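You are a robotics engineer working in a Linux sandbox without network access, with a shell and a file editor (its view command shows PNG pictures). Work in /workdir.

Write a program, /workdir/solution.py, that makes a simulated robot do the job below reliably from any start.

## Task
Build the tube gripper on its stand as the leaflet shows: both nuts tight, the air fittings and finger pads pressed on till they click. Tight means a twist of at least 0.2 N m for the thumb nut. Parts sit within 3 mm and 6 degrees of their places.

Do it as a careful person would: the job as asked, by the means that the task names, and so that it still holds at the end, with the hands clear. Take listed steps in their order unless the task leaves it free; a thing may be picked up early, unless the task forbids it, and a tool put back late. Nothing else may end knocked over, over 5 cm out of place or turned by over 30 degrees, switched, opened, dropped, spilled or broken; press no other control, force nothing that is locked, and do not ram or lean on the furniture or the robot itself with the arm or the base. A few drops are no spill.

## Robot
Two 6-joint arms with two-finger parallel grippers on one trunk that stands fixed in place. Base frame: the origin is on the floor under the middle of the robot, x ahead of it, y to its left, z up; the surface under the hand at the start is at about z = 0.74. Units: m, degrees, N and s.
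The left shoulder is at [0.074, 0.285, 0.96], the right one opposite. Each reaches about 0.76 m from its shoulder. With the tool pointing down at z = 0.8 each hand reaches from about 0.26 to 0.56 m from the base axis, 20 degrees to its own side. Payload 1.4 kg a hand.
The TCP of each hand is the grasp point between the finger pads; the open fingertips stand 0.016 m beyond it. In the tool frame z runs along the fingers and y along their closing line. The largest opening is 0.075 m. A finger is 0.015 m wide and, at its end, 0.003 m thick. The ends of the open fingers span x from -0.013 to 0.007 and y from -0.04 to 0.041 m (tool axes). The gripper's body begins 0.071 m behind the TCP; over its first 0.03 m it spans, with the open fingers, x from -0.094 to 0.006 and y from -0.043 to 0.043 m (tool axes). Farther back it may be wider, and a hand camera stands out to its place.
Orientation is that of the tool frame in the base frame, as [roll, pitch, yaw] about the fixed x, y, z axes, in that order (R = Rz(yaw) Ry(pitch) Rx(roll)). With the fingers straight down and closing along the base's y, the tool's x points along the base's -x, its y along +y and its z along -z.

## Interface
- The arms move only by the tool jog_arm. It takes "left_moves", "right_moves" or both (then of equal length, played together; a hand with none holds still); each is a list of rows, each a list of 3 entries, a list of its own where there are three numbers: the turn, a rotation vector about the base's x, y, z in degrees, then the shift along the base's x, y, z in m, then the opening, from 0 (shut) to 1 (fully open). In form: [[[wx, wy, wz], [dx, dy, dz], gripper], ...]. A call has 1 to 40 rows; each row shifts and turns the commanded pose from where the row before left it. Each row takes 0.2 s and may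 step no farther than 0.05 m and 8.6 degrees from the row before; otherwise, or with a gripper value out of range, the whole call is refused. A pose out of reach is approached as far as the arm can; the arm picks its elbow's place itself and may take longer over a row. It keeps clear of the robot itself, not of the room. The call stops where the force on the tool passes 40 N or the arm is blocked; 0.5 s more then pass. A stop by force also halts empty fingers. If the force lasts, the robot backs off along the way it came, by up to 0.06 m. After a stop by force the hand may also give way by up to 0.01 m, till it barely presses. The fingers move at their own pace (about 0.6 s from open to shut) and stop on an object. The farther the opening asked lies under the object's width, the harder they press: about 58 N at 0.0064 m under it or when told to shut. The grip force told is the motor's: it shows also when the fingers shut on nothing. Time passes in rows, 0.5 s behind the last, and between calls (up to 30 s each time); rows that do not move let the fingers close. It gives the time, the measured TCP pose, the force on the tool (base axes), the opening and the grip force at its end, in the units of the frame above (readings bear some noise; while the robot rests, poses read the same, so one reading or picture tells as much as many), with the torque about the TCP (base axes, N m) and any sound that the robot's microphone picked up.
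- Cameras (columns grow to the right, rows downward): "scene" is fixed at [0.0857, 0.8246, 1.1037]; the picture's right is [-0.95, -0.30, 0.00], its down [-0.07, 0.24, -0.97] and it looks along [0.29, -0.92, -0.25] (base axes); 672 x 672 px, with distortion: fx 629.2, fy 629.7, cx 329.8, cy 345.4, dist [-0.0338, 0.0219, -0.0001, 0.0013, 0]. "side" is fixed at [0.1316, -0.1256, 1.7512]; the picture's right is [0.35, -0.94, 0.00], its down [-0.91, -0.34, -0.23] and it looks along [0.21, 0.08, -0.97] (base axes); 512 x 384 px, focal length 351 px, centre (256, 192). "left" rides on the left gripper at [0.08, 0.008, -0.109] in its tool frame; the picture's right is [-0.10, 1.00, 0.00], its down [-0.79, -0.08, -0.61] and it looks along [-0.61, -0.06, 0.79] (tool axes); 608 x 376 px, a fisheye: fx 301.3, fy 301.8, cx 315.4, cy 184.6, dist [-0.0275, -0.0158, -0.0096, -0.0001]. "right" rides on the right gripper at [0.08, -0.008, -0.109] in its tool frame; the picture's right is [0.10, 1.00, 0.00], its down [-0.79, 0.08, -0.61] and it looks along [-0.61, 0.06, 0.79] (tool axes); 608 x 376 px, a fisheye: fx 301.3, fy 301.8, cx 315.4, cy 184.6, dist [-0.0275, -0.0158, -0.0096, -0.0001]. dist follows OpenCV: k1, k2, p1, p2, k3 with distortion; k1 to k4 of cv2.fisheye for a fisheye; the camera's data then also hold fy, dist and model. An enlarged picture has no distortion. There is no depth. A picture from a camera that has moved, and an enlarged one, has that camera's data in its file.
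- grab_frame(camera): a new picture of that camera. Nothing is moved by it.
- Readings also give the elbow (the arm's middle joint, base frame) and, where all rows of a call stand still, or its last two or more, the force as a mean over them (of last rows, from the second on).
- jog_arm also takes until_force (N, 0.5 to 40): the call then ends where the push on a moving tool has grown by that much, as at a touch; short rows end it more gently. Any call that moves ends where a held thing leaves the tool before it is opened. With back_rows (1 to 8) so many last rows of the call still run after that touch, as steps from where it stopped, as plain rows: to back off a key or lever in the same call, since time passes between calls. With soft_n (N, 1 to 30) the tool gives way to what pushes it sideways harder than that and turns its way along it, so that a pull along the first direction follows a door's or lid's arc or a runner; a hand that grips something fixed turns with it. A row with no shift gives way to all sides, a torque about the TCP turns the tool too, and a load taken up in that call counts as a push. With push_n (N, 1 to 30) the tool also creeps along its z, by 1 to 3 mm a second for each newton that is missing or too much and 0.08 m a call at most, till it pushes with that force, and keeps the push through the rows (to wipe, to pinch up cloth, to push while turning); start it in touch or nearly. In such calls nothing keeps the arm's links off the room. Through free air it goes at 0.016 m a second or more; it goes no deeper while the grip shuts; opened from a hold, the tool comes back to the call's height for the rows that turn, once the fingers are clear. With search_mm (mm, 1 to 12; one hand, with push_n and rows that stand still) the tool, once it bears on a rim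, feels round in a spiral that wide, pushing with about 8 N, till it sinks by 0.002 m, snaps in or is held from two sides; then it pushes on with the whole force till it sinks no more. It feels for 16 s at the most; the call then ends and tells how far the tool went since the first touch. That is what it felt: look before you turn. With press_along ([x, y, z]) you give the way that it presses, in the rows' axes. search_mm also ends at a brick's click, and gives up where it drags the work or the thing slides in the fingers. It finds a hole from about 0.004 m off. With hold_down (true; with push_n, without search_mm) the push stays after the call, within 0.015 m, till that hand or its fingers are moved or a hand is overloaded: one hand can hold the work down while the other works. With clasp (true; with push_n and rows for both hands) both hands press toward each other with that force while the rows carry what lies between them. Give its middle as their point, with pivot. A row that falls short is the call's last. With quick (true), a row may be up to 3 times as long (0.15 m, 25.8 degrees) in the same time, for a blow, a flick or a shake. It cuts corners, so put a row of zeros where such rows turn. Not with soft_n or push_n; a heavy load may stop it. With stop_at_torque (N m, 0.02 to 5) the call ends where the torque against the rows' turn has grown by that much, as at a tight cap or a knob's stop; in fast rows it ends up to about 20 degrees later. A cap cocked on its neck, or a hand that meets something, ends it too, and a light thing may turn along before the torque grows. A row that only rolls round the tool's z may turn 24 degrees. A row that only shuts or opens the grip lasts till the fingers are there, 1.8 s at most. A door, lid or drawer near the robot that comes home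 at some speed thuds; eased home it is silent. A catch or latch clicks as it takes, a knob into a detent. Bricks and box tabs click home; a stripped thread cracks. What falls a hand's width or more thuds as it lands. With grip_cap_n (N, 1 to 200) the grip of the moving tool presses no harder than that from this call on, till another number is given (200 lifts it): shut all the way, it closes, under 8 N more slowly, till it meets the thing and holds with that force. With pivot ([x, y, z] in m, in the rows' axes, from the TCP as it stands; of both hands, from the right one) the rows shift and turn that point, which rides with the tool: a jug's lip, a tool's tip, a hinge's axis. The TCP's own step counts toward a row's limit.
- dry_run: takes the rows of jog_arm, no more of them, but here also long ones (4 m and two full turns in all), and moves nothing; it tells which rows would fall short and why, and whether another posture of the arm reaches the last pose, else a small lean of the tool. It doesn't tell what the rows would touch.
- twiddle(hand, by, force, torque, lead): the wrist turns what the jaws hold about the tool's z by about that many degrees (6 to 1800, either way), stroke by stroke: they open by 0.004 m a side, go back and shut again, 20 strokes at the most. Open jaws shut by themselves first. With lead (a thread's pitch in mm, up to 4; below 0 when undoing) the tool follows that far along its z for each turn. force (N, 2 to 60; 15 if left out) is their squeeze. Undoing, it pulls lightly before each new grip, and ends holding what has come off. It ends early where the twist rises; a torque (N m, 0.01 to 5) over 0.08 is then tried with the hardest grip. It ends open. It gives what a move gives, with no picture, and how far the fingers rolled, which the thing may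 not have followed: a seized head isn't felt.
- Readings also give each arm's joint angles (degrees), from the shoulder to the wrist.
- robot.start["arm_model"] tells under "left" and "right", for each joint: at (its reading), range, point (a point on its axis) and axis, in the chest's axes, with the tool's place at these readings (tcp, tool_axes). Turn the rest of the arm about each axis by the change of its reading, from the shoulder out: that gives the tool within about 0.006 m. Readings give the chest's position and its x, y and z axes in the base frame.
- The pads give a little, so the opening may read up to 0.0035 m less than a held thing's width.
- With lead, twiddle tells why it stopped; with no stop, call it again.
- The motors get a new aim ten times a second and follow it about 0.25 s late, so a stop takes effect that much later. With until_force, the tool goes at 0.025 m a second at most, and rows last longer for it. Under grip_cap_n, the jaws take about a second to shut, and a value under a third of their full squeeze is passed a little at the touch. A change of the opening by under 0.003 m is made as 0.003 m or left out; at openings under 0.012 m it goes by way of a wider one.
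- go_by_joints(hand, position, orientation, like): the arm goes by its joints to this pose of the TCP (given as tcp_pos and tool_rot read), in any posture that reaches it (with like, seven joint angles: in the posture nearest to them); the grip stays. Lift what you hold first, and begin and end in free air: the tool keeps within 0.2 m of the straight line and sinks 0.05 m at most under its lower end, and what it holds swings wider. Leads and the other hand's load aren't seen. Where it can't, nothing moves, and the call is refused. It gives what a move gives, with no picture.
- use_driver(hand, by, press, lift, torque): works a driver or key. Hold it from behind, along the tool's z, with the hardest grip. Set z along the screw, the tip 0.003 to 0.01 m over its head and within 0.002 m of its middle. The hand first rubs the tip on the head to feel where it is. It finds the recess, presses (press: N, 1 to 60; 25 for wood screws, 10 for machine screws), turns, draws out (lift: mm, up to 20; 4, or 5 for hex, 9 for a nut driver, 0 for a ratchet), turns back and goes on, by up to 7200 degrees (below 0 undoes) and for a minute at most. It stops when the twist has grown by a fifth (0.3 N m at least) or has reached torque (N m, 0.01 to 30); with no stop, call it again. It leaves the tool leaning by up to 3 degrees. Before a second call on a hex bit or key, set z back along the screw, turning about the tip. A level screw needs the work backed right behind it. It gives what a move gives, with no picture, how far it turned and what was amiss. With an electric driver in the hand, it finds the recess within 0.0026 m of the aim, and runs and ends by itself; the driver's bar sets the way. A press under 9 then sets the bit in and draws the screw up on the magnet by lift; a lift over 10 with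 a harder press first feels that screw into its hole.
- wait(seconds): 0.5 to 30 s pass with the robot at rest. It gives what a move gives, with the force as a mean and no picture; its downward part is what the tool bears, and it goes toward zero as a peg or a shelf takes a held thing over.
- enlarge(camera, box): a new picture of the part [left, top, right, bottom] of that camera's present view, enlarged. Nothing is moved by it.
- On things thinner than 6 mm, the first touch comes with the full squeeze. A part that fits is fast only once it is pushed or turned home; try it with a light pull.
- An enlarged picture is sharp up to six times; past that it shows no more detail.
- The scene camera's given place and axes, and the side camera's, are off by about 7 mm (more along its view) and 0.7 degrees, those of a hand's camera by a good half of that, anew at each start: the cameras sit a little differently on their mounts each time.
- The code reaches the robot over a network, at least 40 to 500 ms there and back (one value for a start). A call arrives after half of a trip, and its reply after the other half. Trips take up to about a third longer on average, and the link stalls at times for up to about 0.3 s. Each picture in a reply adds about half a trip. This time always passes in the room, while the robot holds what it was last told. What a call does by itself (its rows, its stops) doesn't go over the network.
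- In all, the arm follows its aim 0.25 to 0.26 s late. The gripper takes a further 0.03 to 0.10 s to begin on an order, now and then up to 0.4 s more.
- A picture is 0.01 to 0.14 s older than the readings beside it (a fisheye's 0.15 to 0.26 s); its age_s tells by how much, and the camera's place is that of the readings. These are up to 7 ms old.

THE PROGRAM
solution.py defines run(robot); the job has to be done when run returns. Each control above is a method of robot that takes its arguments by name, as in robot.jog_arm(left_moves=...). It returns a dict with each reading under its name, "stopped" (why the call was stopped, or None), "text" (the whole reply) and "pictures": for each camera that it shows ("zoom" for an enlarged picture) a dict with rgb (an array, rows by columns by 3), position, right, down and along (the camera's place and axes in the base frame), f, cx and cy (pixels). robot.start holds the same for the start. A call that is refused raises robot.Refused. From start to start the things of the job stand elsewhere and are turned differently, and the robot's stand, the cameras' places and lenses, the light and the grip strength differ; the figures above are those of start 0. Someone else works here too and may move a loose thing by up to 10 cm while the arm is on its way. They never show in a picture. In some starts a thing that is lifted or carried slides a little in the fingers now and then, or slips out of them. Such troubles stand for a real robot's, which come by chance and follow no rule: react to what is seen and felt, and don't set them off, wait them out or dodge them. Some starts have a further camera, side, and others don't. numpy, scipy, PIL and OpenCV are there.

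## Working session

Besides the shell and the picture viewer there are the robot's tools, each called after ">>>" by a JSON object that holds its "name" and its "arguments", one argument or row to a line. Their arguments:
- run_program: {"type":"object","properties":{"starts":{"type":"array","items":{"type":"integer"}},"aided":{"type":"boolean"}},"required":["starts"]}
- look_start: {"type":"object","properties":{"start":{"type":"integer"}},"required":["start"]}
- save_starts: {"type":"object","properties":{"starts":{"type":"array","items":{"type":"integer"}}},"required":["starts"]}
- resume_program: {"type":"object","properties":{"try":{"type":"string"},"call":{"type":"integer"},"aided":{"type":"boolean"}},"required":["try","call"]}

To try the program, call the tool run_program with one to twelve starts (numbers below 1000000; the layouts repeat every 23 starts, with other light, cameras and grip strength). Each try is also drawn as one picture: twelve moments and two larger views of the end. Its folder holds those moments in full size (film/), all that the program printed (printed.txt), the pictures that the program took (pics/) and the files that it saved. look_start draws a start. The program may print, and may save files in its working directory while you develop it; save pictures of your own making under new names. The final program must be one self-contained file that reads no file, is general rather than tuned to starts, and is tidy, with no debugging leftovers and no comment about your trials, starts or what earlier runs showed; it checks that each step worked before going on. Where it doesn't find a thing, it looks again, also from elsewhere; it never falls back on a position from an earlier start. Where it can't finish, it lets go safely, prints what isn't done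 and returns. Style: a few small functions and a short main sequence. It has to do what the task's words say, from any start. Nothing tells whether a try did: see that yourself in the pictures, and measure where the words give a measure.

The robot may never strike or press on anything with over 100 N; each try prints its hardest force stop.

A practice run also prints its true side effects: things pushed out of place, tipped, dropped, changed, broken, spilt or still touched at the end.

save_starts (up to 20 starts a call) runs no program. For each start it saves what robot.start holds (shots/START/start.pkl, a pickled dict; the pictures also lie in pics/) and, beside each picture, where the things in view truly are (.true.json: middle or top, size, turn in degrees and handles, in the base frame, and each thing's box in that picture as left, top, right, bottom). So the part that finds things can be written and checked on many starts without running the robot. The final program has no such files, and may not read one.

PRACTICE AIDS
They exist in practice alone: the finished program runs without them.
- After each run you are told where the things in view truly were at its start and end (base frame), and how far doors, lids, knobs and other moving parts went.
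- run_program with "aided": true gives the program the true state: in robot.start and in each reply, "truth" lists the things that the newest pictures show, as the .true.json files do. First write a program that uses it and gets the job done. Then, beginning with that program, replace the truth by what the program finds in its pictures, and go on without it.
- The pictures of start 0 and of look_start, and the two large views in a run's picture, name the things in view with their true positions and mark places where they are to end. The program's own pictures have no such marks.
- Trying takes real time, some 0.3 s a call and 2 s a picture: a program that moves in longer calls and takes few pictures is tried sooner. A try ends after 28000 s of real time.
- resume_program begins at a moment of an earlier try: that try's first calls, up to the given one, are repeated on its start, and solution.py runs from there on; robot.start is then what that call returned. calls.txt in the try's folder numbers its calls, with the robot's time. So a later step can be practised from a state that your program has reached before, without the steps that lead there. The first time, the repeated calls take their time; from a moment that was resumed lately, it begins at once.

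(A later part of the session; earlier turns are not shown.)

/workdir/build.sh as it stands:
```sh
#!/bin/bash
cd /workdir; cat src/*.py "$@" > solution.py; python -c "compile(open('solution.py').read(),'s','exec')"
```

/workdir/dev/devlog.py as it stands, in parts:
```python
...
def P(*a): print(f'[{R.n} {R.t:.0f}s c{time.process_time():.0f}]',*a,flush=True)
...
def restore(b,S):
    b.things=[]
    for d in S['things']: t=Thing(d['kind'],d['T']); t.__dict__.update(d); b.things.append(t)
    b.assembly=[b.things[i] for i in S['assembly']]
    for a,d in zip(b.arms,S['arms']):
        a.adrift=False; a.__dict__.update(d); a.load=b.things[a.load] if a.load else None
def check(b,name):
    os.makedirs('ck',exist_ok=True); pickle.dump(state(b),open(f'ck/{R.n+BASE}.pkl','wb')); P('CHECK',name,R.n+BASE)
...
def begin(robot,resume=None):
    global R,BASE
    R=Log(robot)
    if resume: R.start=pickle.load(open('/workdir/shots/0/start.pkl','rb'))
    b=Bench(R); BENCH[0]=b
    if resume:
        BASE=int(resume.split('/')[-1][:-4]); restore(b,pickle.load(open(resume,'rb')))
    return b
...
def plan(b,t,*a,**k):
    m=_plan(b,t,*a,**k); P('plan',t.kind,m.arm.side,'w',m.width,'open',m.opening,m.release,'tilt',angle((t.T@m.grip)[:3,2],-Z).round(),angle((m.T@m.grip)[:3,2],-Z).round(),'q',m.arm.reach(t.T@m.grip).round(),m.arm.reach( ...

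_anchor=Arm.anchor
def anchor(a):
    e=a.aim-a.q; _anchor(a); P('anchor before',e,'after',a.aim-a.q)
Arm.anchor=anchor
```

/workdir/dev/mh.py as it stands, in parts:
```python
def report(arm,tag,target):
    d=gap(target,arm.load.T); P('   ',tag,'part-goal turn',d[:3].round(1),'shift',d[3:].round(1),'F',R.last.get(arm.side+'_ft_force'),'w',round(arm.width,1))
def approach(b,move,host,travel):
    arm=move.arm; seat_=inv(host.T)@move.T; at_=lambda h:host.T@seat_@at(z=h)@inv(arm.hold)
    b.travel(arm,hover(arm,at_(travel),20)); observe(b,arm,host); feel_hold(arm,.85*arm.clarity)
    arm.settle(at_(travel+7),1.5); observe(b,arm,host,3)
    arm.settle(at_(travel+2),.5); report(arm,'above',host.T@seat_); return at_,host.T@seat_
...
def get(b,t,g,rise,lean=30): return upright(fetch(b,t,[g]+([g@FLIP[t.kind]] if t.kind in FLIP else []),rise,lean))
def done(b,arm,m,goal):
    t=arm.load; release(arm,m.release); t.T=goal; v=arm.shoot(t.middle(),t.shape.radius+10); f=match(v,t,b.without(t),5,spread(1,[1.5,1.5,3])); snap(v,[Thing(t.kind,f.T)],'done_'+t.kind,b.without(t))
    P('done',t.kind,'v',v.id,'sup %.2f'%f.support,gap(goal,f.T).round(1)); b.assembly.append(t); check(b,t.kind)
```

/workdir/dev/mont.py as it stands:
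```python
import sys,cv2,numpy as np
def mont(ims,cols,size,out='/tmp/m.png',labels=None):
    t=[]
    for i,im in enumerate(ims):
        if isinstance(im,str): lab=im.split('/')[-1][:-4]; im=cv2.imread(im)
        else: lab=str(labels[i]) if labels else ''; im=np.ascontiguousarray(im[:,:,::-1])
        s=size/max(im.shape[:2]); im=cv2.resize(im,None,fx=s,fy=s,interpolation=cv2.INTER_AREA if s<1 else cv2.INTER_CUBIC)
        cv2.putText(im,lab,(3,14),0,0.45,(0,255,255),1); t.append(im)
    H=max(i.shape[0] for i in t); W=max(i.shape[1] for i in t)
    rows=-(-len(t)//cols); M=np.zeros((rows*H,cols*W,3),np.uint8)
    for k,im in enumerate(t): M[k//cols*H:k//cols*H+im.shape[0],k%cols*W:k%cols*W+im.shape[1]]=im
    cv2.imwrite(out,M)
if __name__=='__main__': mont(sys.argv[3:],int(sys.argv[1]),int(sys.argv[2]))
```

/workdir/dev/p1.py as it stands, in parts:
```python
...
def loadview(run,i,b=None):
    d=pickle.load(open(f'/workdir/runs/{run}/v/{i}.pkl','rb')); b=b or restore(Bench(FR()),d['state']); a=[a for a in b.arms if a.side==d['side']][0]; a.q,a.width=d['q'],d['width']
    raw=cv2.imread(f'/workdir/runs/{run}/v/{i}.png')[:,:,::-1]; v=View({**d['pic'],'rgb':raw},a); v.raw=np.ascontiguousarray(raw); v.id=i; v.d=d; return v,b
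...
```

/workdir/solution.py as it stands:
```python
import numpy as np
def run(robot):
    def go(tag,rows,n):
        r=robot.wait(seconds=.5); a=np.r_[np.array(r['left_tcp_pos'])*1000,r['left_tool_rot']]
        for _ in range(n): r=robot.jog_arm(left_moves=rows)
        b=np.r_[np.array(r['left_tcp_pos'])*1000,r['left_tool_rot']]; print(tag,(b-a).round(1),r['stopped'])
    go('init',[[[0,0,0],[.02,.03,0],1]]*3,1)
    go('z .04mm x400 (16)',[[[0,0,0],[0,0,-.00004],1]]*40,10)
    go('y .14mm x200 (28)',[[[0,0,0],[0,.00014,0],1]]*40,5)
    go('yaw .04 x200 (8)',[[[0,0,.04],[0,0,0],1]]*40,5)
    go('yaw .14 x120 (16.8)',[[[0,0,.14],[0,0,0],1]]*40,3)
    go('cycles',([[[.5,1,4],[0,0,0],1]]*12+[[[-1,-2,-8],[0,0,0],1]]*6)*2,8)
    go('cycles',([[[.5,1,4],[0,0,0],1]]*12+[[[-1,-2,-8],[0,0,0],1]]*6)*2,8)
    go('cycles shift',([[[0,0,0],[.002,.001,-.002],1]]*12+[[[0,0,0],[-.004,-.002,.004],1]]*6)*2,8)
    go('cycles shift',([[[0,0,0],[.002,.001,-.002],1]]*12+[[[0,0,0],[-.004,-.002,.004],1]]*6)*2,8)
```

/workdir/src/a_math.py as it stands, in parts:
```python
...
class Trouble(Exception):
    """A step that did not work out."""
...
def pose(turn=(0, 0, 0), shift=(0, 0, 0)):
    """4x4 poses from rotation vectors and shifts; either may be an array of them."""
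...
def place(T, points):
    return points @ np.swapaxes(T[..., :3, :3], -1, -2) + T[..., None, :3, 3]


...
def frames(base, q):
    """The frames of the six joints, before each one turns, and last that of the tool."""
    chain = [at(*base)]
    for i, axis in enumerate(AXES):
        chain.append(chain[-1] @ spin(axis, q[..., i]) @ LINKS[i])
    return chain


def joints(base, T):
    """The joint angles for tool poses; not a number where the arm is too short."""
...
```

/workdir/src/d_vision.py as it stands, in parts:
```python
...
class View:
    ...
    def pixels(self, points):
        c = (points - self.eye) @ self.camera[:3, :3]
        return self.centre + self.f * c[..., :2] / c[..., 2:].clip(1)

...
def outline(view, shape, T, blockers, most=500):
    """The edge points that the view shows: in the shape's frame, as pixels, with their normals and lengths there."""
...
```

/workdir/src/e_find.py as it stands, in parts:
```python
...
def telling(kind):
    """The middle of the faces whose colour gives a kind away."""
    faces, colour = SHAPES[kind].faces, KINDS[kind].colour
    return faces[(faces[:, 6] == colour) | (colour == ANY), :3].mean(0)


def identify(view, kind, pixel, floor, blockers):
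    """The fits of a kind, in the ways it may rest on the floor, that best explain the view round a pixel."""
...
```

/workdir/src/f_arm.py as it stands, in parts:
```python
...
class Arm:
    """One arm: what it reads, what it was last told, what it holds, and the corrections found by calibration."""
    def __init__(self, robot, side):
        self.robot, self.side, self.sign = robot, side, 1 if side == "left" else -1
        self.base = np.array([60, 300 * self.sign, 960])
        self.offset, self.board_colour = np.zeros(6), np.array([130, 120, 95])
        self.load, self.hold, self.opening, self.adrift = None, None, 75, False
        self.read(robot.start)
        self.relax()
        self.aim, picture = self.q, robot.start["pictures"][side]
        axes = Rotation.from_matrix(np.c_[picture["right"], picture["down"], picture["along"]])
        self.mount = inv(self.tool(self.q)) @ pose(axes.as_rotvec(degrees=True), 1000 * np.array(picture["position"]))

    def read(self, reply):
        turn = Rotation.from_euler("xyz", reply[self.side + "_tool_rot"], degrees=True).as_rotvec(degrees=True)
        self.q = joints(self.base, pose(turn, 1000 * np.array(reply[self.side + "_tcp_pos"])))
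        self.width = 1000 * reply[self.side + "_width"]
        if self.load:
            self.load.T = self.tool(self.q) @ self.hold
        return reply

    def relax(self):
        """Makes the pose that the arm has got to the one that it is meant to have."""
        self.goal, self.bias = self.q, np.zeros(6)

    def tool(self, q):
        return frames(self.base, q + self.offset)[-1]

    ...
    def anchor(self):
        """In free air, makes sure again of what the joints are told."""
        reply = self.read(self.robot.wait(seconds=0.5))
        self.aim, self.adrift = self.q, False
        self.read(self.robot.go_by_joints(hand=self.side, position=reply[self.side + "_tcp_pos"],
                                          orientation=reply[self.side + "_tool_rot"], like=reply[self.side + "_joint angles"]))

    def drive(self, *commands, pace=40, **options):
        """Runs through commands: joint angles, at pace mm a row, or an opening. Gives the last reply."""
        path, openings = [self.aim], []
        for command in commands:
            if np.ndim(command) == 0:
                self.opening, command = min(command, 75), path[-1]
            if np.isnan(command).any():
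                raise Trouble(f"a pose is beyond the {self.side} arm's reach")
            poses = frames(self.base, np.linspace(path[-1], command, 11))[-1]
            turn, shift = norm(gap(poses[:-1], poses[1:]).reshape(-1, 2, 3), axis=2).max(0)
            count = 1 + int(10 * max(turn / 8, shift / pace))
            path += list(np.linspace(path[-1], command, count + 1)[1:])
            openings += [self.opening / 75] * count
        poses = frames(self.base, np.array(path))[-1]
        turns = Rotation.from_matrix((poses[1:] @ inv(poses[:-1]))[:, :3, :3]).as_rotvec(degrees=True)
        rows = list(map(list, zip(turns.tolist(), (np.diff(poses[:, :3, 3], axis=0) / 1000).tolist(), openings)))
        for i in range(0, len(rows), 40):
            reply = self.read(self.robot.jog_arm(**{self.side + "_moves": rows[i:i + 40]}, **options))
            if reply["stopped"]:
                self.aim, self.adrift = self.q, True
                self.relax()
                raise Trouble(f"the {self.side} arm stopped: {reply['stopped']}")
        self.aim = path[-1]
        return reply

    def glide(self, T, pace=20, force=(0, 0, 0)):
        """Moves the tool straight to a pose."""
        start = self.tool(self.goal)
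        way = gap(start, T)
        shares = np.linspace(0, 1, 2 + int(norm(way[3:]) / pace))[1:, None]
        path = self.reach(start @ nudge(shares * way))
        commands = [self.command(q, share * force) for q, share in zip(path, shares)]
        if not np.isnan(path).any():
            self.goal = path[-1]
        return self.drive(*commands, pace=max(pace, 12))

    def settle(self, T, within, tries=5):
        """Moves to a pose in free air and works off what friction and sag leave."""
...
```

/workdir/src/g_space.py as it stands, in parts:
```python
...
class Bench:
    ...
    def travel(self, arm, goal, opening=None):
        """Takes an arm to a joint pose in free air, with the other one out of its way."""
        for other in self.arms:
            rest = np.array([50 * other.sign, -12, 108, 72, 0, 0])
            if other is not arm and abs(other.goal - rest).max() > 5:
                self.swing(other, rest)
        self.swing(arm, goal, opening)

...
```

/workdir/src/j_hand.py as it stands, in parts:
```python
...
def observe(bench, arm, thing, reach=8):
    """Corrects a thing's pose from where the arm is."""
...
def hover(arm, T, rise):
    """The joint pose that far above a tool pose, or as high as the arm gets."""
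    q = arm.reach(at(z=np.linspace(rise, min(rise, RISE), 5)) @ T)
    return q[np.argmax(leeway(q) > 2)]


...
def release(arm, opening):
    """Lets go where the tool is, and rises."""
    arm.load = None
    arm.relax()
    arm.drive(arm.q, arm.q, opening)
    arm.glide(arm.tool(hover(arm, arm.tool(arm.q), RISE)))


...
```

>>> {"name": "run_program", "arguments": {
  "starts": [0],
  "aided": true
}}

```text
start 0: the program ran to its end; ended at 464 s after 65 calls; force stops 0; side effects: none; picture: runs/024_start0/film.png
truly, at the start (base frame, m): gripper stand middle [0.416, 0.0, 0.782], turned -89.0 degrees; spacer plate middle [0.238, 0.156, 0.756], turned -87.0 degrees; gripper body middle [0.406, 0.265, 0.81], turned -9.0 degrees; dowel pin middle [0.244, -0.126, 0.766], turned -75.0 degrees; jaw sensor middle [0.427, -0.135, 0.772], turned -89.0 degrees; gripper finger middle [0.456, -0.218, 0.767], turned 114.0 degrees; dowel pin middle [0.472, -0.125, 0.766], turned -111.0 degrees; jaw sensor middle [0.428, -0.18, 0.772], turned -89.0 degrees; gripper finger middle [0.246, -0.181, 0.767], turned 126.0 degrees; thumb nut middle [0.562, -0.2, 0.752], turned 111.0 degrees; red air fitting middle [0.518, 0.017, 0.757], turned -127.0 degrees; finger pad middle [0.319, -0.224, 0.758], turned 30.0 degrees; thumb nut middle [0.552, -0.259, 0.758], turned 7.0 degrees; blue air fitting middle [0.508, -0.107, 0.757], turned -63.0 degrees; finger pad middle [0.268, -0.01, 0.758], turned 122.0 degrees; beige kit board middle [0.391, 0.0, 0.752], turned -89.0 degrees
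truly, at the end (base frame, m): gripper stand middle [0.416, 0.0, 0.782], turned -89.0 degrees; spacer plate middle [0.238, 0.156, 0.756], turned -87.0 degrees; gripper body middle [0.406, 0.265, 0.81], turned -9.0 degrees; dowel pin middle [0.244, -0.126, 0.766], turned -75.0 degrees; jaw sensor middle [0.427, -0.135, 0.772], turned -89.0 degrees; gripper finger middle [0.456, -0.218, 0.767], turned 114.0 degrees; dowel pin middle [0.472, -0.125, 0.766], turned -111.0 degrees; jaw sensor middle [0.428, -0.18, 0.772], turned -89.0 degrees; gripper finger middle [0.246, -0.181, 0.767], turned 126.0 degrees; thumb nut middle [0.562, -0.2, 0.752], turned 111.0 degrees; red air fitting middle [0.518, 0.017, 0.757], turned -127.0 degrees; finger pad middle [0.319, -0.224, 0.758], turned 30.0 degrees; thumb nut middle [0.552, -0.259, 0.758], turned 7.0 degrees; blue air fitting middle [0.508, -0.107, 0.757], turned -63.0 degrees; finger pad middle [0.268, -0.01, 0.758], turned 122.0 degrees; sample label middle [0.486, -0.385, 0.815], turned -90.0 degrees
init [ 5.860e+01  8.880e+01 -7.000e-01  3.596e+02 -1.000e-01  1.000e-01] None
z .04mm x400 (16) [2.0e-01 1.0e-01 1.0e+00 2.0e-01 2.0e-01 3.6e+02] None
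y .14mm x200 (28) [ 1.  19.6 -1.5 -0.1 -0.2 -0.1] None
yaw .04 x200 (8) [-1.000e-01  5.000e-01  3.000e-01  1.000e-01 -2.000e-01 -3.524e+02] None
yaw .14 x120 (16.8) [ 0.6 -0.7 -0.1  0.   0.1 16.7] None
cycles [-0.5  1.3  0.7 -0.1 -0.3  0.7] None
cycles [ 1.2  0.5 -0.1  0.3  0.4  0.1] None
cycles shift [-0.9 -0.6 -2.6 -0.1 -0.1 -0.5] None
cycles shift [ 0.5  0.9 -0.2  0.   0.   0. ] None
```

```bash
cd /workdir
cat > /tmp/ed.py <<'E'
def sub(f,a,b):
    f='/workdir/'+f; s=open(f).read(); assert s.count(a)==1,(f,a,s.count(a)); open(f,'w').write(s.replace(a,b))
def cut(f,a,b,new=''):
    f='/workdir/'+f; s=open(f).read(); i=s.index(a); j=s.index(b,i) if b else len(s); open(f,'w').write(s[:i]+new+s[j:])
E
cp /tmp/ed.py dev/ed.py; python - <<'E'
exec(open('/workdir/dev/ed.py').read())
sub('src/f_arm.py','''        self.aim, picture = self.q, robot.start["pictures"][side]''','''        self.told, picture = self.tool(self.q), robot.start["pictures"][side]''')
sub('src/f_arm.py','''        self.aim, self.adrift = self.q, False''','''        self.told, self.adrift = frames(self.base, self.q)[-1], False''')
cut('src/f_arm.py','    def drive(','    def glide','''    def row(self, q):
        """The row that leads on to a command. It is rounded here as the robot would, so that no error adds up."""
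        T = frames(self.base, q)[-1]
        turn = Rotation.from_matrix(T[:3, :3] @ self.told[:3, :3].T).as_rotvec(degrees=True).round(2)
        shift = ((T - self.told)[:3, 3] / 1000).round(4)
        self.told = pose(turn, self.told[:3, 3] + 1000 * shift) @ at(*-self.told[:3, 3]) @ self.told
        return [turn.tolist(), shift.tolist(), self.opening / 75]

    def drive(self, *commands, pace=40):
        """Runs through commands: joint angles, at pace mm a row, or an opening. Gives the last reply."""
        if any(np.isnan(command).any() for command in commands):
            raise Trouble(f"a pose is beyond the {self.side} arm's reach")
        rows, last = [], joints(self.base, self.told)
        for command in commands:
            if np.ndim(command) == 0:
                self.opening = min(command, 75)
                rows.append([[0, 0, 0], [0, 0, 0], self.opening / 75])
            else:
                poses = frames(self.base, np.linspace(last, command, 11))[-1]
                turn, shift = 10 * norm(gap(poses[:-1], poses[1:]).reshape(-1, 2, 3), axis=2).max(0)
                rows += map(self.row, np.linspace(last, command, 2 + int(max(turn / 8.3, shift / pace)))[1:])
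                last = command
        for i in range(0, len(rows), 40):
            reply = self.read(self.robot.jog_arm(**{self.side + "_moves": rows[i:i + 40]}))
            if reply["stopped"]:
                self.told, self.adrift = frames(self.base, self.q)[-1], True
                self.relax()
                raise Trouble(f"the {self.side} arm stopped: {reply['stopped']}")
        return reply

''')
sub('dev/devlog.py',"a.adrift=False; a.__dict__.update(d);","a.adrift=False; a.__dict__.update(d); a.told=frames(a.base,d['aim'])[-1] if 'aim' in d else a.told; a.__dict__.pop('aim',0);")
sub('dev/devlog.py',"e=a.aim-a.q; _anchor(a); P('anchor before',e,'after',a.aim-a.q)","e=lag(a); _anchor(a); P('anchor before',e,'after',lag(a))")
sub('dev/devlog.py',"_anchor=Arm.anchor","def lag(a): return (joints(a.base,a.told)-a.q).round(1)\n_anchor=Arm.anchor")
E
cat > dev/m5.py <<'E'
def run(robot):
    b=begin(robot,'/workdir/runs/023_start0/ck/315.pkl')
    body=b.one('body'); arm=b.arms[1]; release(arm,36); arm.adrift=True; b.all('nut')[0].T=b.one('stand').T@at(62,0,25)
    for kind,i,rel,tr,Fs in(('sensor',0,at(16,31.2,28),26,(3,)),('finger',0,at(18,0,76),44,(3,6)),('pad',0,at(18,0,110),10,(3,6,10,14,18,24)),('red fitting',0,at(-16,-40,36),12,(3,6,10,14,18,24))):
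      try:
        t=b.all(kind)[i]; m=get(b,t,body.T@rel,tr+20,40); arm=m.arm; at_,goal=approach(b,m,body,tr); check(b,'above')
        for dx,dy in((0,0),(1,0),(-1,0),(0,1),(0,-1),(2,0),(-2,0),(0,2),(0,-2)):
            o=at(dx,dy); arm.settle(o@at_(tr+2),.5); report(arm,('tap',dx,dy),goal)
            arm.glide(o@at_(tr-6),3,-2*Z); report(arm,'down',goal)
            if gap(goal,t.T)[5]<tr-3.5: break
        for F in Fs:
            arm.glide(at_(0),4,-F*Z); report(arm,F,goal)
        arm.glide(at_(max(0,gap(goal,t.T)[5])),4); report(arm,0,goal); check(b,'in')
        done(b,arm,m,goal)
      except Trouble as e:
        P('TROUBLE',e); release(arm,40)
E
./build.sh dev/devlog.py dev/mh.py dev/m5.py
```

```text
(no output)
```

>>> {"name": "resume_program", "arguments": {
  "try": "023_start0",
  "call": 315
}}

```text
start 0: the program ran to its end; ended at 642 s after 202 calls; force stops 0; side effects: none; picture: runs/025_start0/film.png
truly, at the start (base frame, m): gripper stand middle [0.416, 0.0, 0.782], turned -89.0 degrees; spacer plate middle [0.238, 0.156, 0.756], turned -87.0 degrees; gripper body middle [0.406, 0.265, 0.81], turned -9.0 degrees; dowel pin middle [0.244, -0.126, 0.766], turned -75.0 degrees; jaw sensor middle [0.427, -0.135, 0.772], turned -89.0 degrees; gripper finger middle [0.456, -0.218, 0.767], turned 114.0 degrees; dowel pin middle [0.472, -0.125, 0.766], turned -111.0 degrees; jaw sensor middle [0.428, -0.18, 0.772], turned -89.0 degrees; gripper finger middle [0.246, -0.181, 0.767], turned 126.0 degrees; thumb nut middle [0.562, -0.2, 0.752], turned 111.0 degrees; red air fitting middle [0.518, 0.017, 0.757], turned -127.0 degrees; finger pad middle [0.319, -0.224, 0.758], turned 30.0 degrees; thumb nut middle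 [0.552, -0.259, 0.758], turned 7.0 degrees; blue air fitting middle [0.508, -0.107, 0.757], turned -63.0 degrees; finger pad middle [0.268, -0.01, 0.758], turned 122.0 degrees; beige kit board middle [0.391, 0.0, 0.752], turned -89.0 degrees
truly, at the end (base frame, m): gripper stand middle [0.416, 0.0, 0.782], turned -89.0 degrees; spacer plate middle [0.426, 0.0, 0.787], turned -89.0 degrees; gripper body middle [0.421, 0.001, 0.853], turned -90.0 degrees; dowel pin middle [0.468, -0.008, 0.785], turned -28.0 degrees; jaw sensor middle [0.458, -0.015, 0.845], turned -90.0 degrees; gripper finger middle [0.427, -0.017, 0.886], turned 90.0 degrees; jaw sensor middle [0.428, -0.18, 0.772], turned -89.0 degrees; gripper finger middle [0.246, -0.18, 0.767], turned 126.0 degrees; thumb nut middle [0.563, -0.2, 0.752], turned 113.0 degrees; red air fitting middle [0.387, 0.016, 0.853], turned 138.0 degrees; finger pad middle [0.32, -0.224, 0.758], turned 26.0 degrees; thumb nut middle [0.427, -0.062, 0.814], turned -132.0 degrees; blue air fitting middle [0.509, -0.106, 0.758], turned 17.0 degrees; finger pad middle [0.27, -0.009, 0.758], turned 121.0 degrees; beige kit board middle [0.391, 0.0, 0.752], turned -89.0 degrees; brown mailer left front ear middle [0.268, -0.555, 0.741], turned to -0.0 degrees (shut 90.0, open 0.0)
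truly, parts that move: brown mailer left front ear turns from 90 (shut) to 0 (open) degrees: -0 at the start, -0 to -0 on the way, -0 at the end
1] w 12.2
[147 585s c8]     down part-goal turn [-0.3  0.2 -0.2] shift [ 0.3 -0.6 11.3] F [-1.9, -0.5, 4.6] w 12.2
[153 590s c8]     ('tap', -1, 0) part-goal turn [ 0.1 -0.1 -0.1] shift [-1.   0.9 13.9] F [0.2, 2.2, 0.0] w 12.2
[154 592s c8]     down part-goal turn [-0.1 -0.3 -0.2] shift [-0.5 -0.7 10.9] F [-1.0, -0.4, 5.2] w 12.2
[160 597s c8]     ('tap', 0, 1) part-goal turn [-0.  0.  0.] shift [ 0.5  2.2 14.2] F [-0.5, -0.6, -0.8] w 12.2
[161 599s c8]     down part-goal turn [-0.7  0.4  0.3] shift [-0.1 -0.1 11.1] F [-0.7, -0.3, 3.8] w 12.2
[166 603s c8]     ('tap', 0, -1) part-goal turn [ 0.1 -0.1 -0.1] shift [-0.6 -0.8 13.6] F [0.3, -2.2, 0.2] w 12.2
[167 604s c8]     down part-goal turn [ 0.2 -0.1 -0.1] shift [ 0.2 -0.4 10.6] F [-3.2, 4.4, 6.2] w 12.2
[173 610s c8]     ('tap', 2, 0) part-goal turn [ 0.   0.3 -0. ] shift [ 1.1 -0.2 13.8] F [-1.6, -2.9, 0.4] w 12.2
[174 611s c8]     down part-goal turn [-0.4  0.2  0.1] shift [ 1.  -0.2 12.3] F [-3.3, 1.9, 5.7] w 12.2
[180 616s c8]     ('tap', -2, 0) part-goal turn [-0.  -0.4 -0. ] shift [-1.2  0.7 14.5] F [0.5, 2.5, -0.3] w 12.2
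[181 618s c8]     down part-goal turn [-0.5 -0.3 -0.3] shift [-1.9 -1.  11.1] F [-1.0, 4.1, 3.2] w 12.2
[183 619s c8]     ('tap', 0, 2) part-goal turn [ 0.1 -0.2 -0.1] shift [ 0.6  2.  14. ] F [0.2, -2.1, -0.7] w 12.2
[184 621s c8]     down part-goal turn [-0.5  0.1  0. ] shift [-0.3  0.1 11. ] F [-2.2, 4.0, 3.0] w 12.2
[190 626s c8]     ('tap', 0, -2) part-goal turn [ 0.4  0.1 -0.1] shift [-0.2 -1.4 13.6] F [-0.3, 0.8, 1.7] w 12.2
[191 627s c8]     down part-goal turn [ 0.3  0.  -0.1] shift [ 0.1 -1.1 10.6] F [-1.5, -1.2, 6.8] w 12.2
[192 628s c8]     3 part-goal turn [ 0.1 -0.9 -0.3] shift [ 0.1 -0.9  8.4] F [-0.3, -4.3, 3.2] w 12.2
[193 630s c8]     6 part-goal turn [ 0.1 -0.5 -0.4] shift [-0.9 -0.8  5.1] F [-2.3, 3.1, 9.2] w 12.2
[194 631s c8]     10 part-goal turn [ 0.5  0.1 -0.7] shift [-3.8 -0.1  2.1] F [-3.8, 5.0, 11.8] w 12.2
[195 632s c8]     14 part-goal turn [ 0.6  0.3 -0.6] shift [-5.1  0.1  0.6] F [-2.9, -0.7, 14.9] w 12.2
[196 633s c8]     18 part-goal turn [ 0.6  0.5 -0.7] shift [-6.7  0.6 -1.2] F [-3.4, -3.0, 19.0] w 12.2
[197 634s c8]     24 part-goal turn [ 0.7  0.9 -0.5] shift [-7.9  0.7 -3.5] F [-5.3, 3.2, 24.5] w 12.2
[198 637s c8]     0 part-goal turn [ 0.6 -2.1 -0.7] shift [ 0.8 -0.5  7.2] F [-1.6, -3.0, 1.4] w 12.2
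[198 637s c8] CHECK in 513
[202 641s c8] done red fitting v 21 sup 0.70 [-0.3 -0.1 -0.  -0.6 -0.8  7.8]
[202 641s c8] CHECK red fitting 517
```

```bash
cd /workdir && cut -c1-200 runs/025_start0/printed.txt | head -72; rm -f /tmp/m.png; python dev/mont.py 6 330 runs/025_start0/s/*
```

```text
[2 414s c1] plan sensor right w 10 open 26.0 21.0 tilt 13.0 15.0 q [ 24.  34. 102.  30.   4.  24.] [36. 46. 63. 56.  7. 36.] final
[4 417s c1] anchor before [ 0.1 -0.7  0.4  0.1 -0.   0. ] after [ 0.  -0.1 -0.3  0.3  0.1  0. ]
[7 420s c2]   observe sensor v 1 sup 0.89 col 0.96 turn [ 0.5 -0.4  0.1] shift [-0.4  0.5  0.4] sd [0.5  0.13 0.3  0.08 0.42 0.45]
[17 429s c2]   feel_hold sensor v 2 sup 0.86 col 0.92 turn [-1.4  1.  -0.6] shift [-1.  -0.7  1.1] sd [0.21 0.14 0.28 0.04 0.28 0.37]
[20 434s c2]   observe body v 3 sup 0.71 col 0.94 turn [0.3 0.  0.2] shift [ 1.2  1.8 -1. ] sd [0.13 0.11 0.11 0.15 0.14 0.24]
[22 435s c2]   feel_hold sensor v 4 sup 0.74 col 0.85 turn [-2.3 -0.4  0.1] shift [-0.9  0.2 -0.8] sd [0.2  0.13 0.28 0.04 0.27 0.36]
[25 438s c2]   observe body v 5 sup 0.74 col 0.82 turn [ 0.1  0.1 -0. ] shift [ 0.2 -0.   0.1] sd [0.12 0.1  0.1  0.14 0.12 0.21]
[31 444s c2]     above part-goal turn [0.1 0.  0.2] shift [ 0.7  1.  25.7] F [-6.7, -4.8, -1.4] w 9.2
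[31 444s c2] CHECK above 346
[37 449s c2]     ('tap', 0, 0) part-goal turn [-0.2  0.  -0.1] shift [-1.2 -0.9 23.8] F [4.8, 3.9, 1.5] w 9.2
[38 450s c2]     down part-goal turn [-0.1  0.1 -0.1] shift [-1.3 -0.6 15.4] F [3.1, 1.1, 1.7] w 9.2
[39 452s c2]     3 part-goal turn [-0.3  0.1 -0.2] shift [-1.7 -0.8  2.2] F [2.7, 1.8, 7.7] w 9.2
[40 453s c2]     0 part-goal turn [-0.4  0.   0. ] shift [0.1 0.5 3. ] F [-4.8, -4.4, -0.3] w 9.2
[40 453s c2] CHECK in 355
[44 457s c3] done sensor v 6 sup 0.80 [-0.1  0.1  0.2 -0.3  0.   1.5]
[44 457s c3] CHECK sensor 359
[44 457s c3] plan finger right w 16 open 32.0 32.0 tilt 15.0 15.0 q [ 11.  35. 105.  23.  -4. -10.] [38. 39. 69. 58.  8. 38.] final
[47 461s c3]   observe finger v 7 sup 0.93 col 1.00 turn [ 0.  -0.2  0.3] shift [ 0.3 -0.  -0. ] sd [0.22 0.09 0.11 0.04 0.27 0.22]
[55 469s c3]   feel_hold finger v 8 sup 0.93 col 1.00 turn [-0.1 -0.2 -0.2] shift [-0.5 -0.2  2.6] sd [0.09 0.08 0.16 0.03 0.1  0.1 ]
[58 473s c4]   observe body v 9 sup 0.75 col 0.88 turn [ 0.1 -0.   0. ] shift [-0.2 -0.2  0.1] sd [0.11 0.11 0.1  0.16 0.15 0.31]
[60 475s c4]   feel_hold finger v 10 sup 0.91 col 0.99 turn [-0.1 -0.   0. ] shift [ 0.1  0.  -0.2] sd [0.09 0.07 0.16 0.03 0.1  0.1 ]
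[64 478s c4]   observe body v 11 sup 0.75 col 0.87 turn [ 0.1 -0.  -0.1] shift [ 0.6 -0.5  0. ] sd [0.12 0.11 0.1  0.15 0.16 0.29]
[70 484s c4]     above part-goal turn [-0.1  0.1  0.4] shift [ 0.7  0.7 47.2] F [-7.8, -7.1, -3.3] w 15.0
[70 484s c4] CHECK above 385
[74 488s c4]     ('tap', 0, 0) part-goal turn [ 0.   0.1 -0. ] shift [ 0.   0.2 45.8] F [1.9, 1.4, 0.4] w 15.0
[75 489s c4]     down part-goal turn [ 0.2  0.4 -0.2] shift [ 0.3  0.5 34.5] F [5.0, 3.2, 2.2] w 15.0
[76 492s c4]     3 part-goal turn [ 0.1  0.3 -0.2] shift [ 0.3  0.6 -0.8] F [-2.9, -3.0, 1.7] w 15.0
[77 493s c4]     6 part-goal turn [ 0.1  0.3 -0.4] shift [-0.5 -0.1 -1.2] F [2.5, 2.5, 6.6] w 15.0
[78 494s c4]     0 part-goal turn [ 0.   0.2 -0.3] shift [-0.9 -0.1 -0.5] F [-2.4, -3.3, -1.3] w 15.0
[78 494s c4] CHECK in 393
[82 498s c4] done finger v 12 sup 0.88 [-0.3  0.1  0.  -0.1  0.1 -0.3]
[82 498s c4] CHECK finger 397
[82 498s c5] plan pad left w 16 open 32.0 32.0 tilt 3.0 0.0 q [-58.  47.  89.  46.  -2.  -3.] [  1.  36. 112.  31.  -0.  75.] ('stage', array([406., 337., 750.]), np.float64(90.0))
[86 510s c5]   observe pad v 13 sup 0.75 col 0.89 turn [-0.5  3.9  0.6] shift [1.4 4.4 0. ] sd [0.38 0.24 0.36 0.09 0.37 0.28]
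[92 516s c5] TROUBLE the fingers missed the pad
[94 518s c6] plan red fitting left w 13.3 open 19.3 29.3 tilt 30.0 30.0 q [-20.  71.  50.  52.  29. -72.] [ -7.  54.  89.  55. -24.  48.] ('stage', array([412., 330., 747.]), np.float64(90.0))
[98 527s c6]   observe red fitting v 14 sup 0.57 col 0.76 turn [ 0.8 -0.1 -0.2] shift [-0.3 -1.8 -0. ] sd [0.16 0.69 2.52 0.31 0.07 0.08]
[106 535s c7]   feel_hold red fitting v 15 sup 0.82 col 0.85 turn [ 0.8 -2.9  0.2] shift [-0.  -0.2  0.2] sd [0.2  0.2  1.42 0.2  0.07 0.03]
[112 546s c7] plan red fitting left w 13.3 open 29.3 29.3 tilt 45.0 45.0 q [ 25.  33. 124.  17.  45.  82.] [-63.  42.  92.  48. -45.  84.] final
[115 550s c7]   observe red fitting v 16 sup 0.54 col 0.76 turn [-0.   0.5 -1. ] shift [-5.8  0.  -0.3] sd [0.17 0.19 1.75 0.18 0.1  0.45]
[122 557s c7]   feel_hold red fitting v 17 sup 0.66 col 0.64 turn [-0.9  1.5 -0.6] shift [-1.5  0.2  3.9] sd [0.16 0.12 1.07 0.07 0.1  0.33]
[125 565s c7]   observe body v 18 sup 0.64 col 0.96 turn [-0.2 -0.2 -0.1] shift [-0.3  0.1  0.7] sd [0.12 0.12 0.16 0.19 0.19 0.41]
[127 566s c7]   feel_hold red fitting v 19 sup 0.69 col 0.61 turn [-0.1 -0.2  1. ] shift [ 0.8 -0.1 -1.3] sd [0.15 0.11 1.   0.06 0.09 0.3 ]
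[131 570s c8]   observe body v 20 sup 0.65 col 0.90 turn [-0.  -0.1  0.2] shift [0.5 0.8 0. ] sd [0.12 0.11 0.15 0.18 0.18 0.35]
[135 574s c8]     above part-goal turn [ 0.1 -0.  -0. ] shift [ 0.3  0.3 13.6] F [0.6, -1.1, -0.1] w 12.2
[135 574s c8] CHECK above 450
[139 577s c8]     ('tap', 0, 0) part-goal turn [ 0.1 -0.   0.1] shift [ 0.1  0.4 13.9] F [-1.2, 1.2, 0.0] w 12.2
[140 579s c8]     down part-goal turn [-0.1  0.1 -0.2] shift [-0.1 -0.7 10.8] F [-1.7, -0.7, 4.0] w 12.2
[146 584s c8]     ('tap', 1, 0) part-goal turn [0.  0.1 0.1] shift [ 0.6 -0.3 13.5] F [-1.3, -2.7, -0.1] w 12.2
[147 585s c8]     down part-goal turn [-0.3  0.2 -0.2] shift [ 0.3 -0.6 11.3] F [-1.9, -0.5, 4.6] w 12.2
[153 590s c8]     ('tap', -1, 0) part-goal turn [ 0.1 -0.1 -0.1] shift [-1.   0.9 13.9] F [0.2, 2.2, 0.0] w 12.2
[154 592s c8]     down part-goal turn [-0.1 -0.3 -0.2] shift [-0.5 -0.7 10.9] F [-1.0, -0.4, 5.2] w 12.2
[160 597s c8]     ('tap', 0, 1) part-goal turn [-0.  0.  0.] shift [ 0.5  2.2 14.2] F [-0.5, -0.6, -0.8] w 12.2
[161 599s c8]     down part-goal turn [-0.7  0.4  0.3] shift [-0.1 -0.1 11.1] F [-0.7, -0.3, 3.8] w 12.2
[166 603s c8]     ('tap', 0, -1) part-goal turn [ 0.1 -0.1 -0.1] shift [-0.6 -0.8 13.6] F [0.3, -2.2, 0.2] w 12.2
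[167 604s c8]     down part-goal turn [ 0.2 -0.1 -0.1] shift [ 0.2 -0.4 10.6] F [-3.2, 4.4, 6.2] w 12.2
[173 610s c8]     ('tap', 2, 0) part-goal turn [ 0.   0.3 -0. ] shift [ 1.1 -0.2 13.8] F [-1.6, -2.9, 0.4] w 12.2
[174 611s c8]     down part-goal turn [-0.4  0.2  0.1] shift [ 1.  -0.2 12.3] F [-3.3, 1.9, 5.7] w 12.2
[180 616s c8]     ('tap', -2, 0) part-goal turn [-0.  -0.4 -0. ] shift [-1.2  0.7 14.5] F [0.5, 2.5, -0.3] w 12.2
[181 618s c8]     down part-goal turn [-0.5 -0.3 -0.3] shift [-1.9 -1.  11.1] F [-1.0, 4.1, 3.2] w 12.2
[183 619s c8]     ('tap', 0, 2) part-goal turn [ 0.1 -0.2 -0.1] shift [ 0.6  2.  14. ] F [0.2, -2.1, -0.7] w 12.2
[184 621s c8]     down part-goal turn [-0.5  0.1  0. ] shift [-0.3  0.1 11. ] F [-2.2, 4.0, 3.0] w 12.2
[190 626s c8]     ('tap', 0, -2) part-goal turn [ 0.4  0.1 -0.1] shift [-0.2 -1.4 13.6] F [-0.3, 0.8, 1.7] w 12.2
[191 627s c8]     down part-goal turn [ 0.3  0.  -0.1] shift [ 0.1 -1.1 10.6] F [-1.5, -1.2, 6.8] w 12.2
[192 628s c8]     3 part-goal turn [ 0.1 -0.9 -0.3] shift [ 0.1 -0.9  8.4] F [-0.3, -4.3, 3.2] w 12.2
[193 630s c8]     6 part-goal turn [ 0.1 -0.5 -0.4] shift [-0.9 -0.8  5.1] F [-2.3, 3.1, 9.2] w 12.2
[194 631s c8]     10 part-goal turn [ 0.5  0.1 -0.7] shift [-3.8 -0.1  2.1] F [-3.8, 5.0, 11.8] w 12.2
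[195 632s c8]     14 part-goal turn [ 0.6  0.3 -0.6] shift [-5.1  0.1  0.6] F [-2.9, -0.7, 14.9] w 12.2
[196 633s c8]     18 part-goal turn [ 0.6  0.5 -0.7] shift [-6.7  0.6 -1.2] F [-3.4, -3.0, 19.0] w 12.2
[197 634s c8]     24 part-goal turn [ 0.7  0.9 -0.5] shift [-7.9  0.7 -3.5] F [-5.3, 3.2, 24.5] w 12.2
[198 637s c8]     0 part-goal turn [ 0.6 -2.1 -0.7] shift [ 0.8 -0.5  7.2] F [-1.6, -3.0, 1.4] w 12.2
[198 637s c8] CHECK in 513
```

View /tmp/m.png

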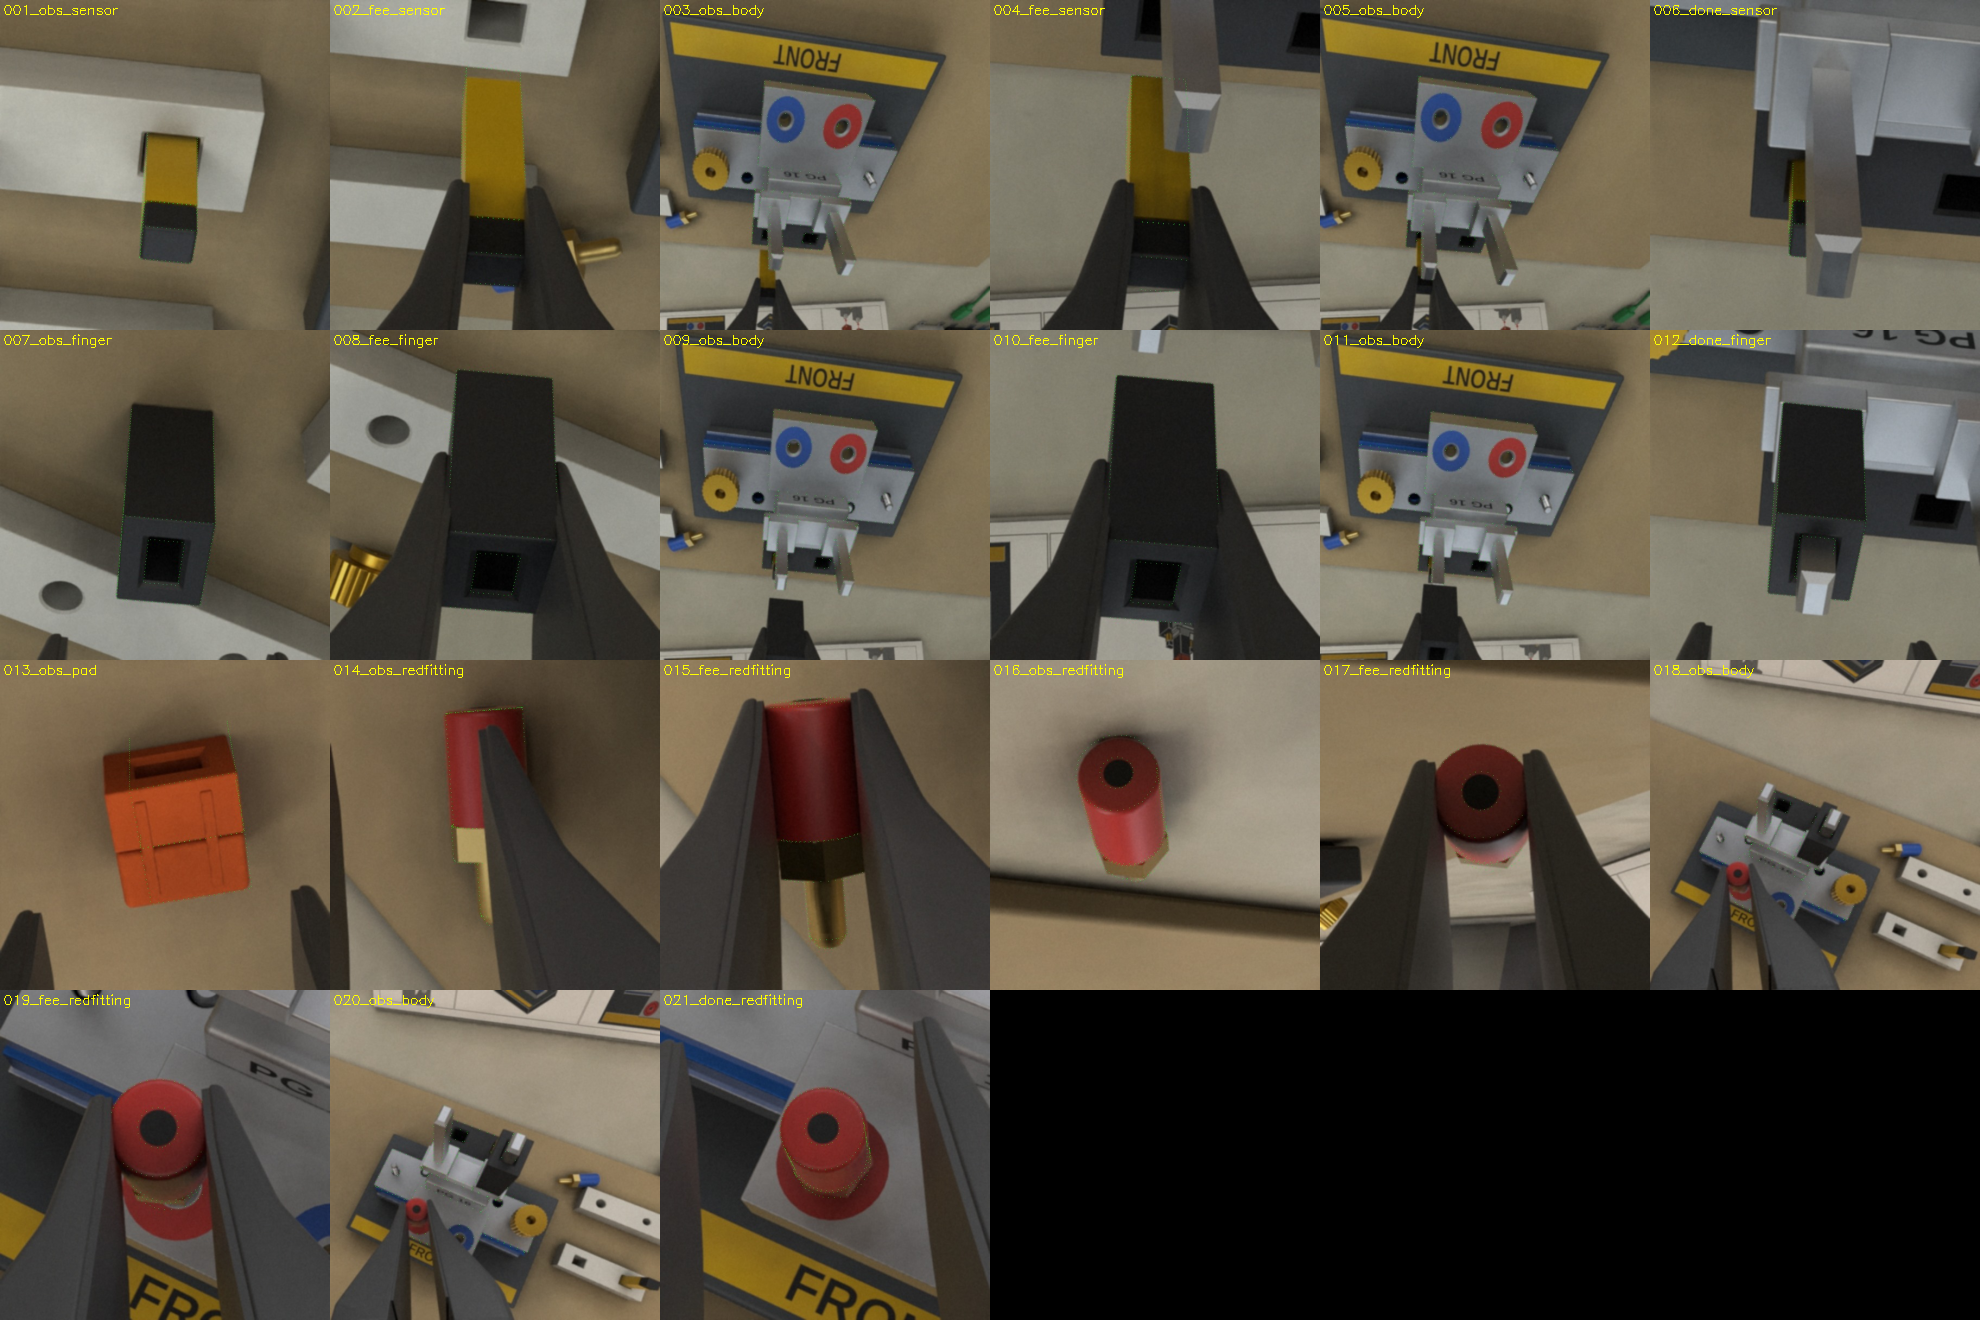

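```bash
cd /workdir && cat > dev/m6.py <<'E'
def run(robot):
    b=begin(robot,'/workdir/runs/025_start0/ck/517.pkl')
    body=b.one('body'); t=b.one('red fitting'); goal=t.T; t.T=goal@at(z=5); b.assembly.remove(t)
    try:
        m=plan(b,t,[goal],20,10); arm=m.arm
        b.travel(arm,hover(arm,t.T@m.grip,40),m.opening); observe(b,arm,body); t.T=body.T@at(-16,-40,41); goal=body.T@at(-16,-40,36)
        T=t.T@m.grip; arm.settle(at(z=20)@T,1.5); arm.settle(T,1,3); arm.drive(0); arm.load=t; arm.hold=inv(arm.tool(arm.q))@t.T; check(b,'held')
        for F in (3,6,9,12,15,18,21,24,27,30,33):
            arm.glide(T,4,-F*Z); report(arm,F,goal); P('lag',lag(arm))
            if F%9==0: arm.glide(T); report(arm,0,goal)
        arm.glide(T); report(arm,0,goal)
        done(b,arm,m,goal)
    except Trouble as e:
        P('TROUBLE',e); release(arm,40)
E
./build.sh dev/devlog.py dev/mh.py dev/m6.py; cat > dev/s6.py <<'E'
exec(open('/workdir/dev/p1.py').read().split("if __name__")[0])
v,b=loadview('025_start0',13); t=b.all('pad')[0]; print(t.T)
fits=identify(v,'pad',v.pixels(place(t.T,telling('pad')[None]))[0],BOARD,())
ims=[]
for f in fits:
    print(round(f.merit,1),round(f.support,2),round(f.colour,2),f.T[2,:3].round(2),f.T[:3,3]); im=v.raw.copy()
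    for x,y in outline(v,t.shape,f.T,[])[1].round().astype(int): cv2.circle(im,(x,y),1,(0,255,0),-1)
    ims.append(im)
cv2.imwrite('/tmp/m.png',np.hstack(ims[:3])[:,:,::-1])
E
python dev/s6.py
```

```text
[[ -0.83  -0.01  -0.56 264.09]
 [ -0.56  -0.06   0.83 -22.21]
 [ -0.04   1.     0.04 760.26]
 [  0.     0.     0.     1.  ]]
158.4 0.75 0.99 [-1.    0.06  0.01] [253.82  -4.8  758.77]
107.4 0.69 0.95 [-1.   -0.04 -0.  ] [266.1  -20.95 757.86]
50.0 0.43 0.91 [-0.02  1.    0.02] [255.53  -3.57 757.1 ]
30.7 0.46 0.87 [-0.01  0.01  1.  ] [256.28 -12.75 750.05]
30.2 0.44 0.92 [0.01 1.   0.01] [265.83 -19.22 758.5 ]
27.7 0.38 0.93 [ 0.01 -0.    1.  ] [258.95 -13.01 749.81]
```

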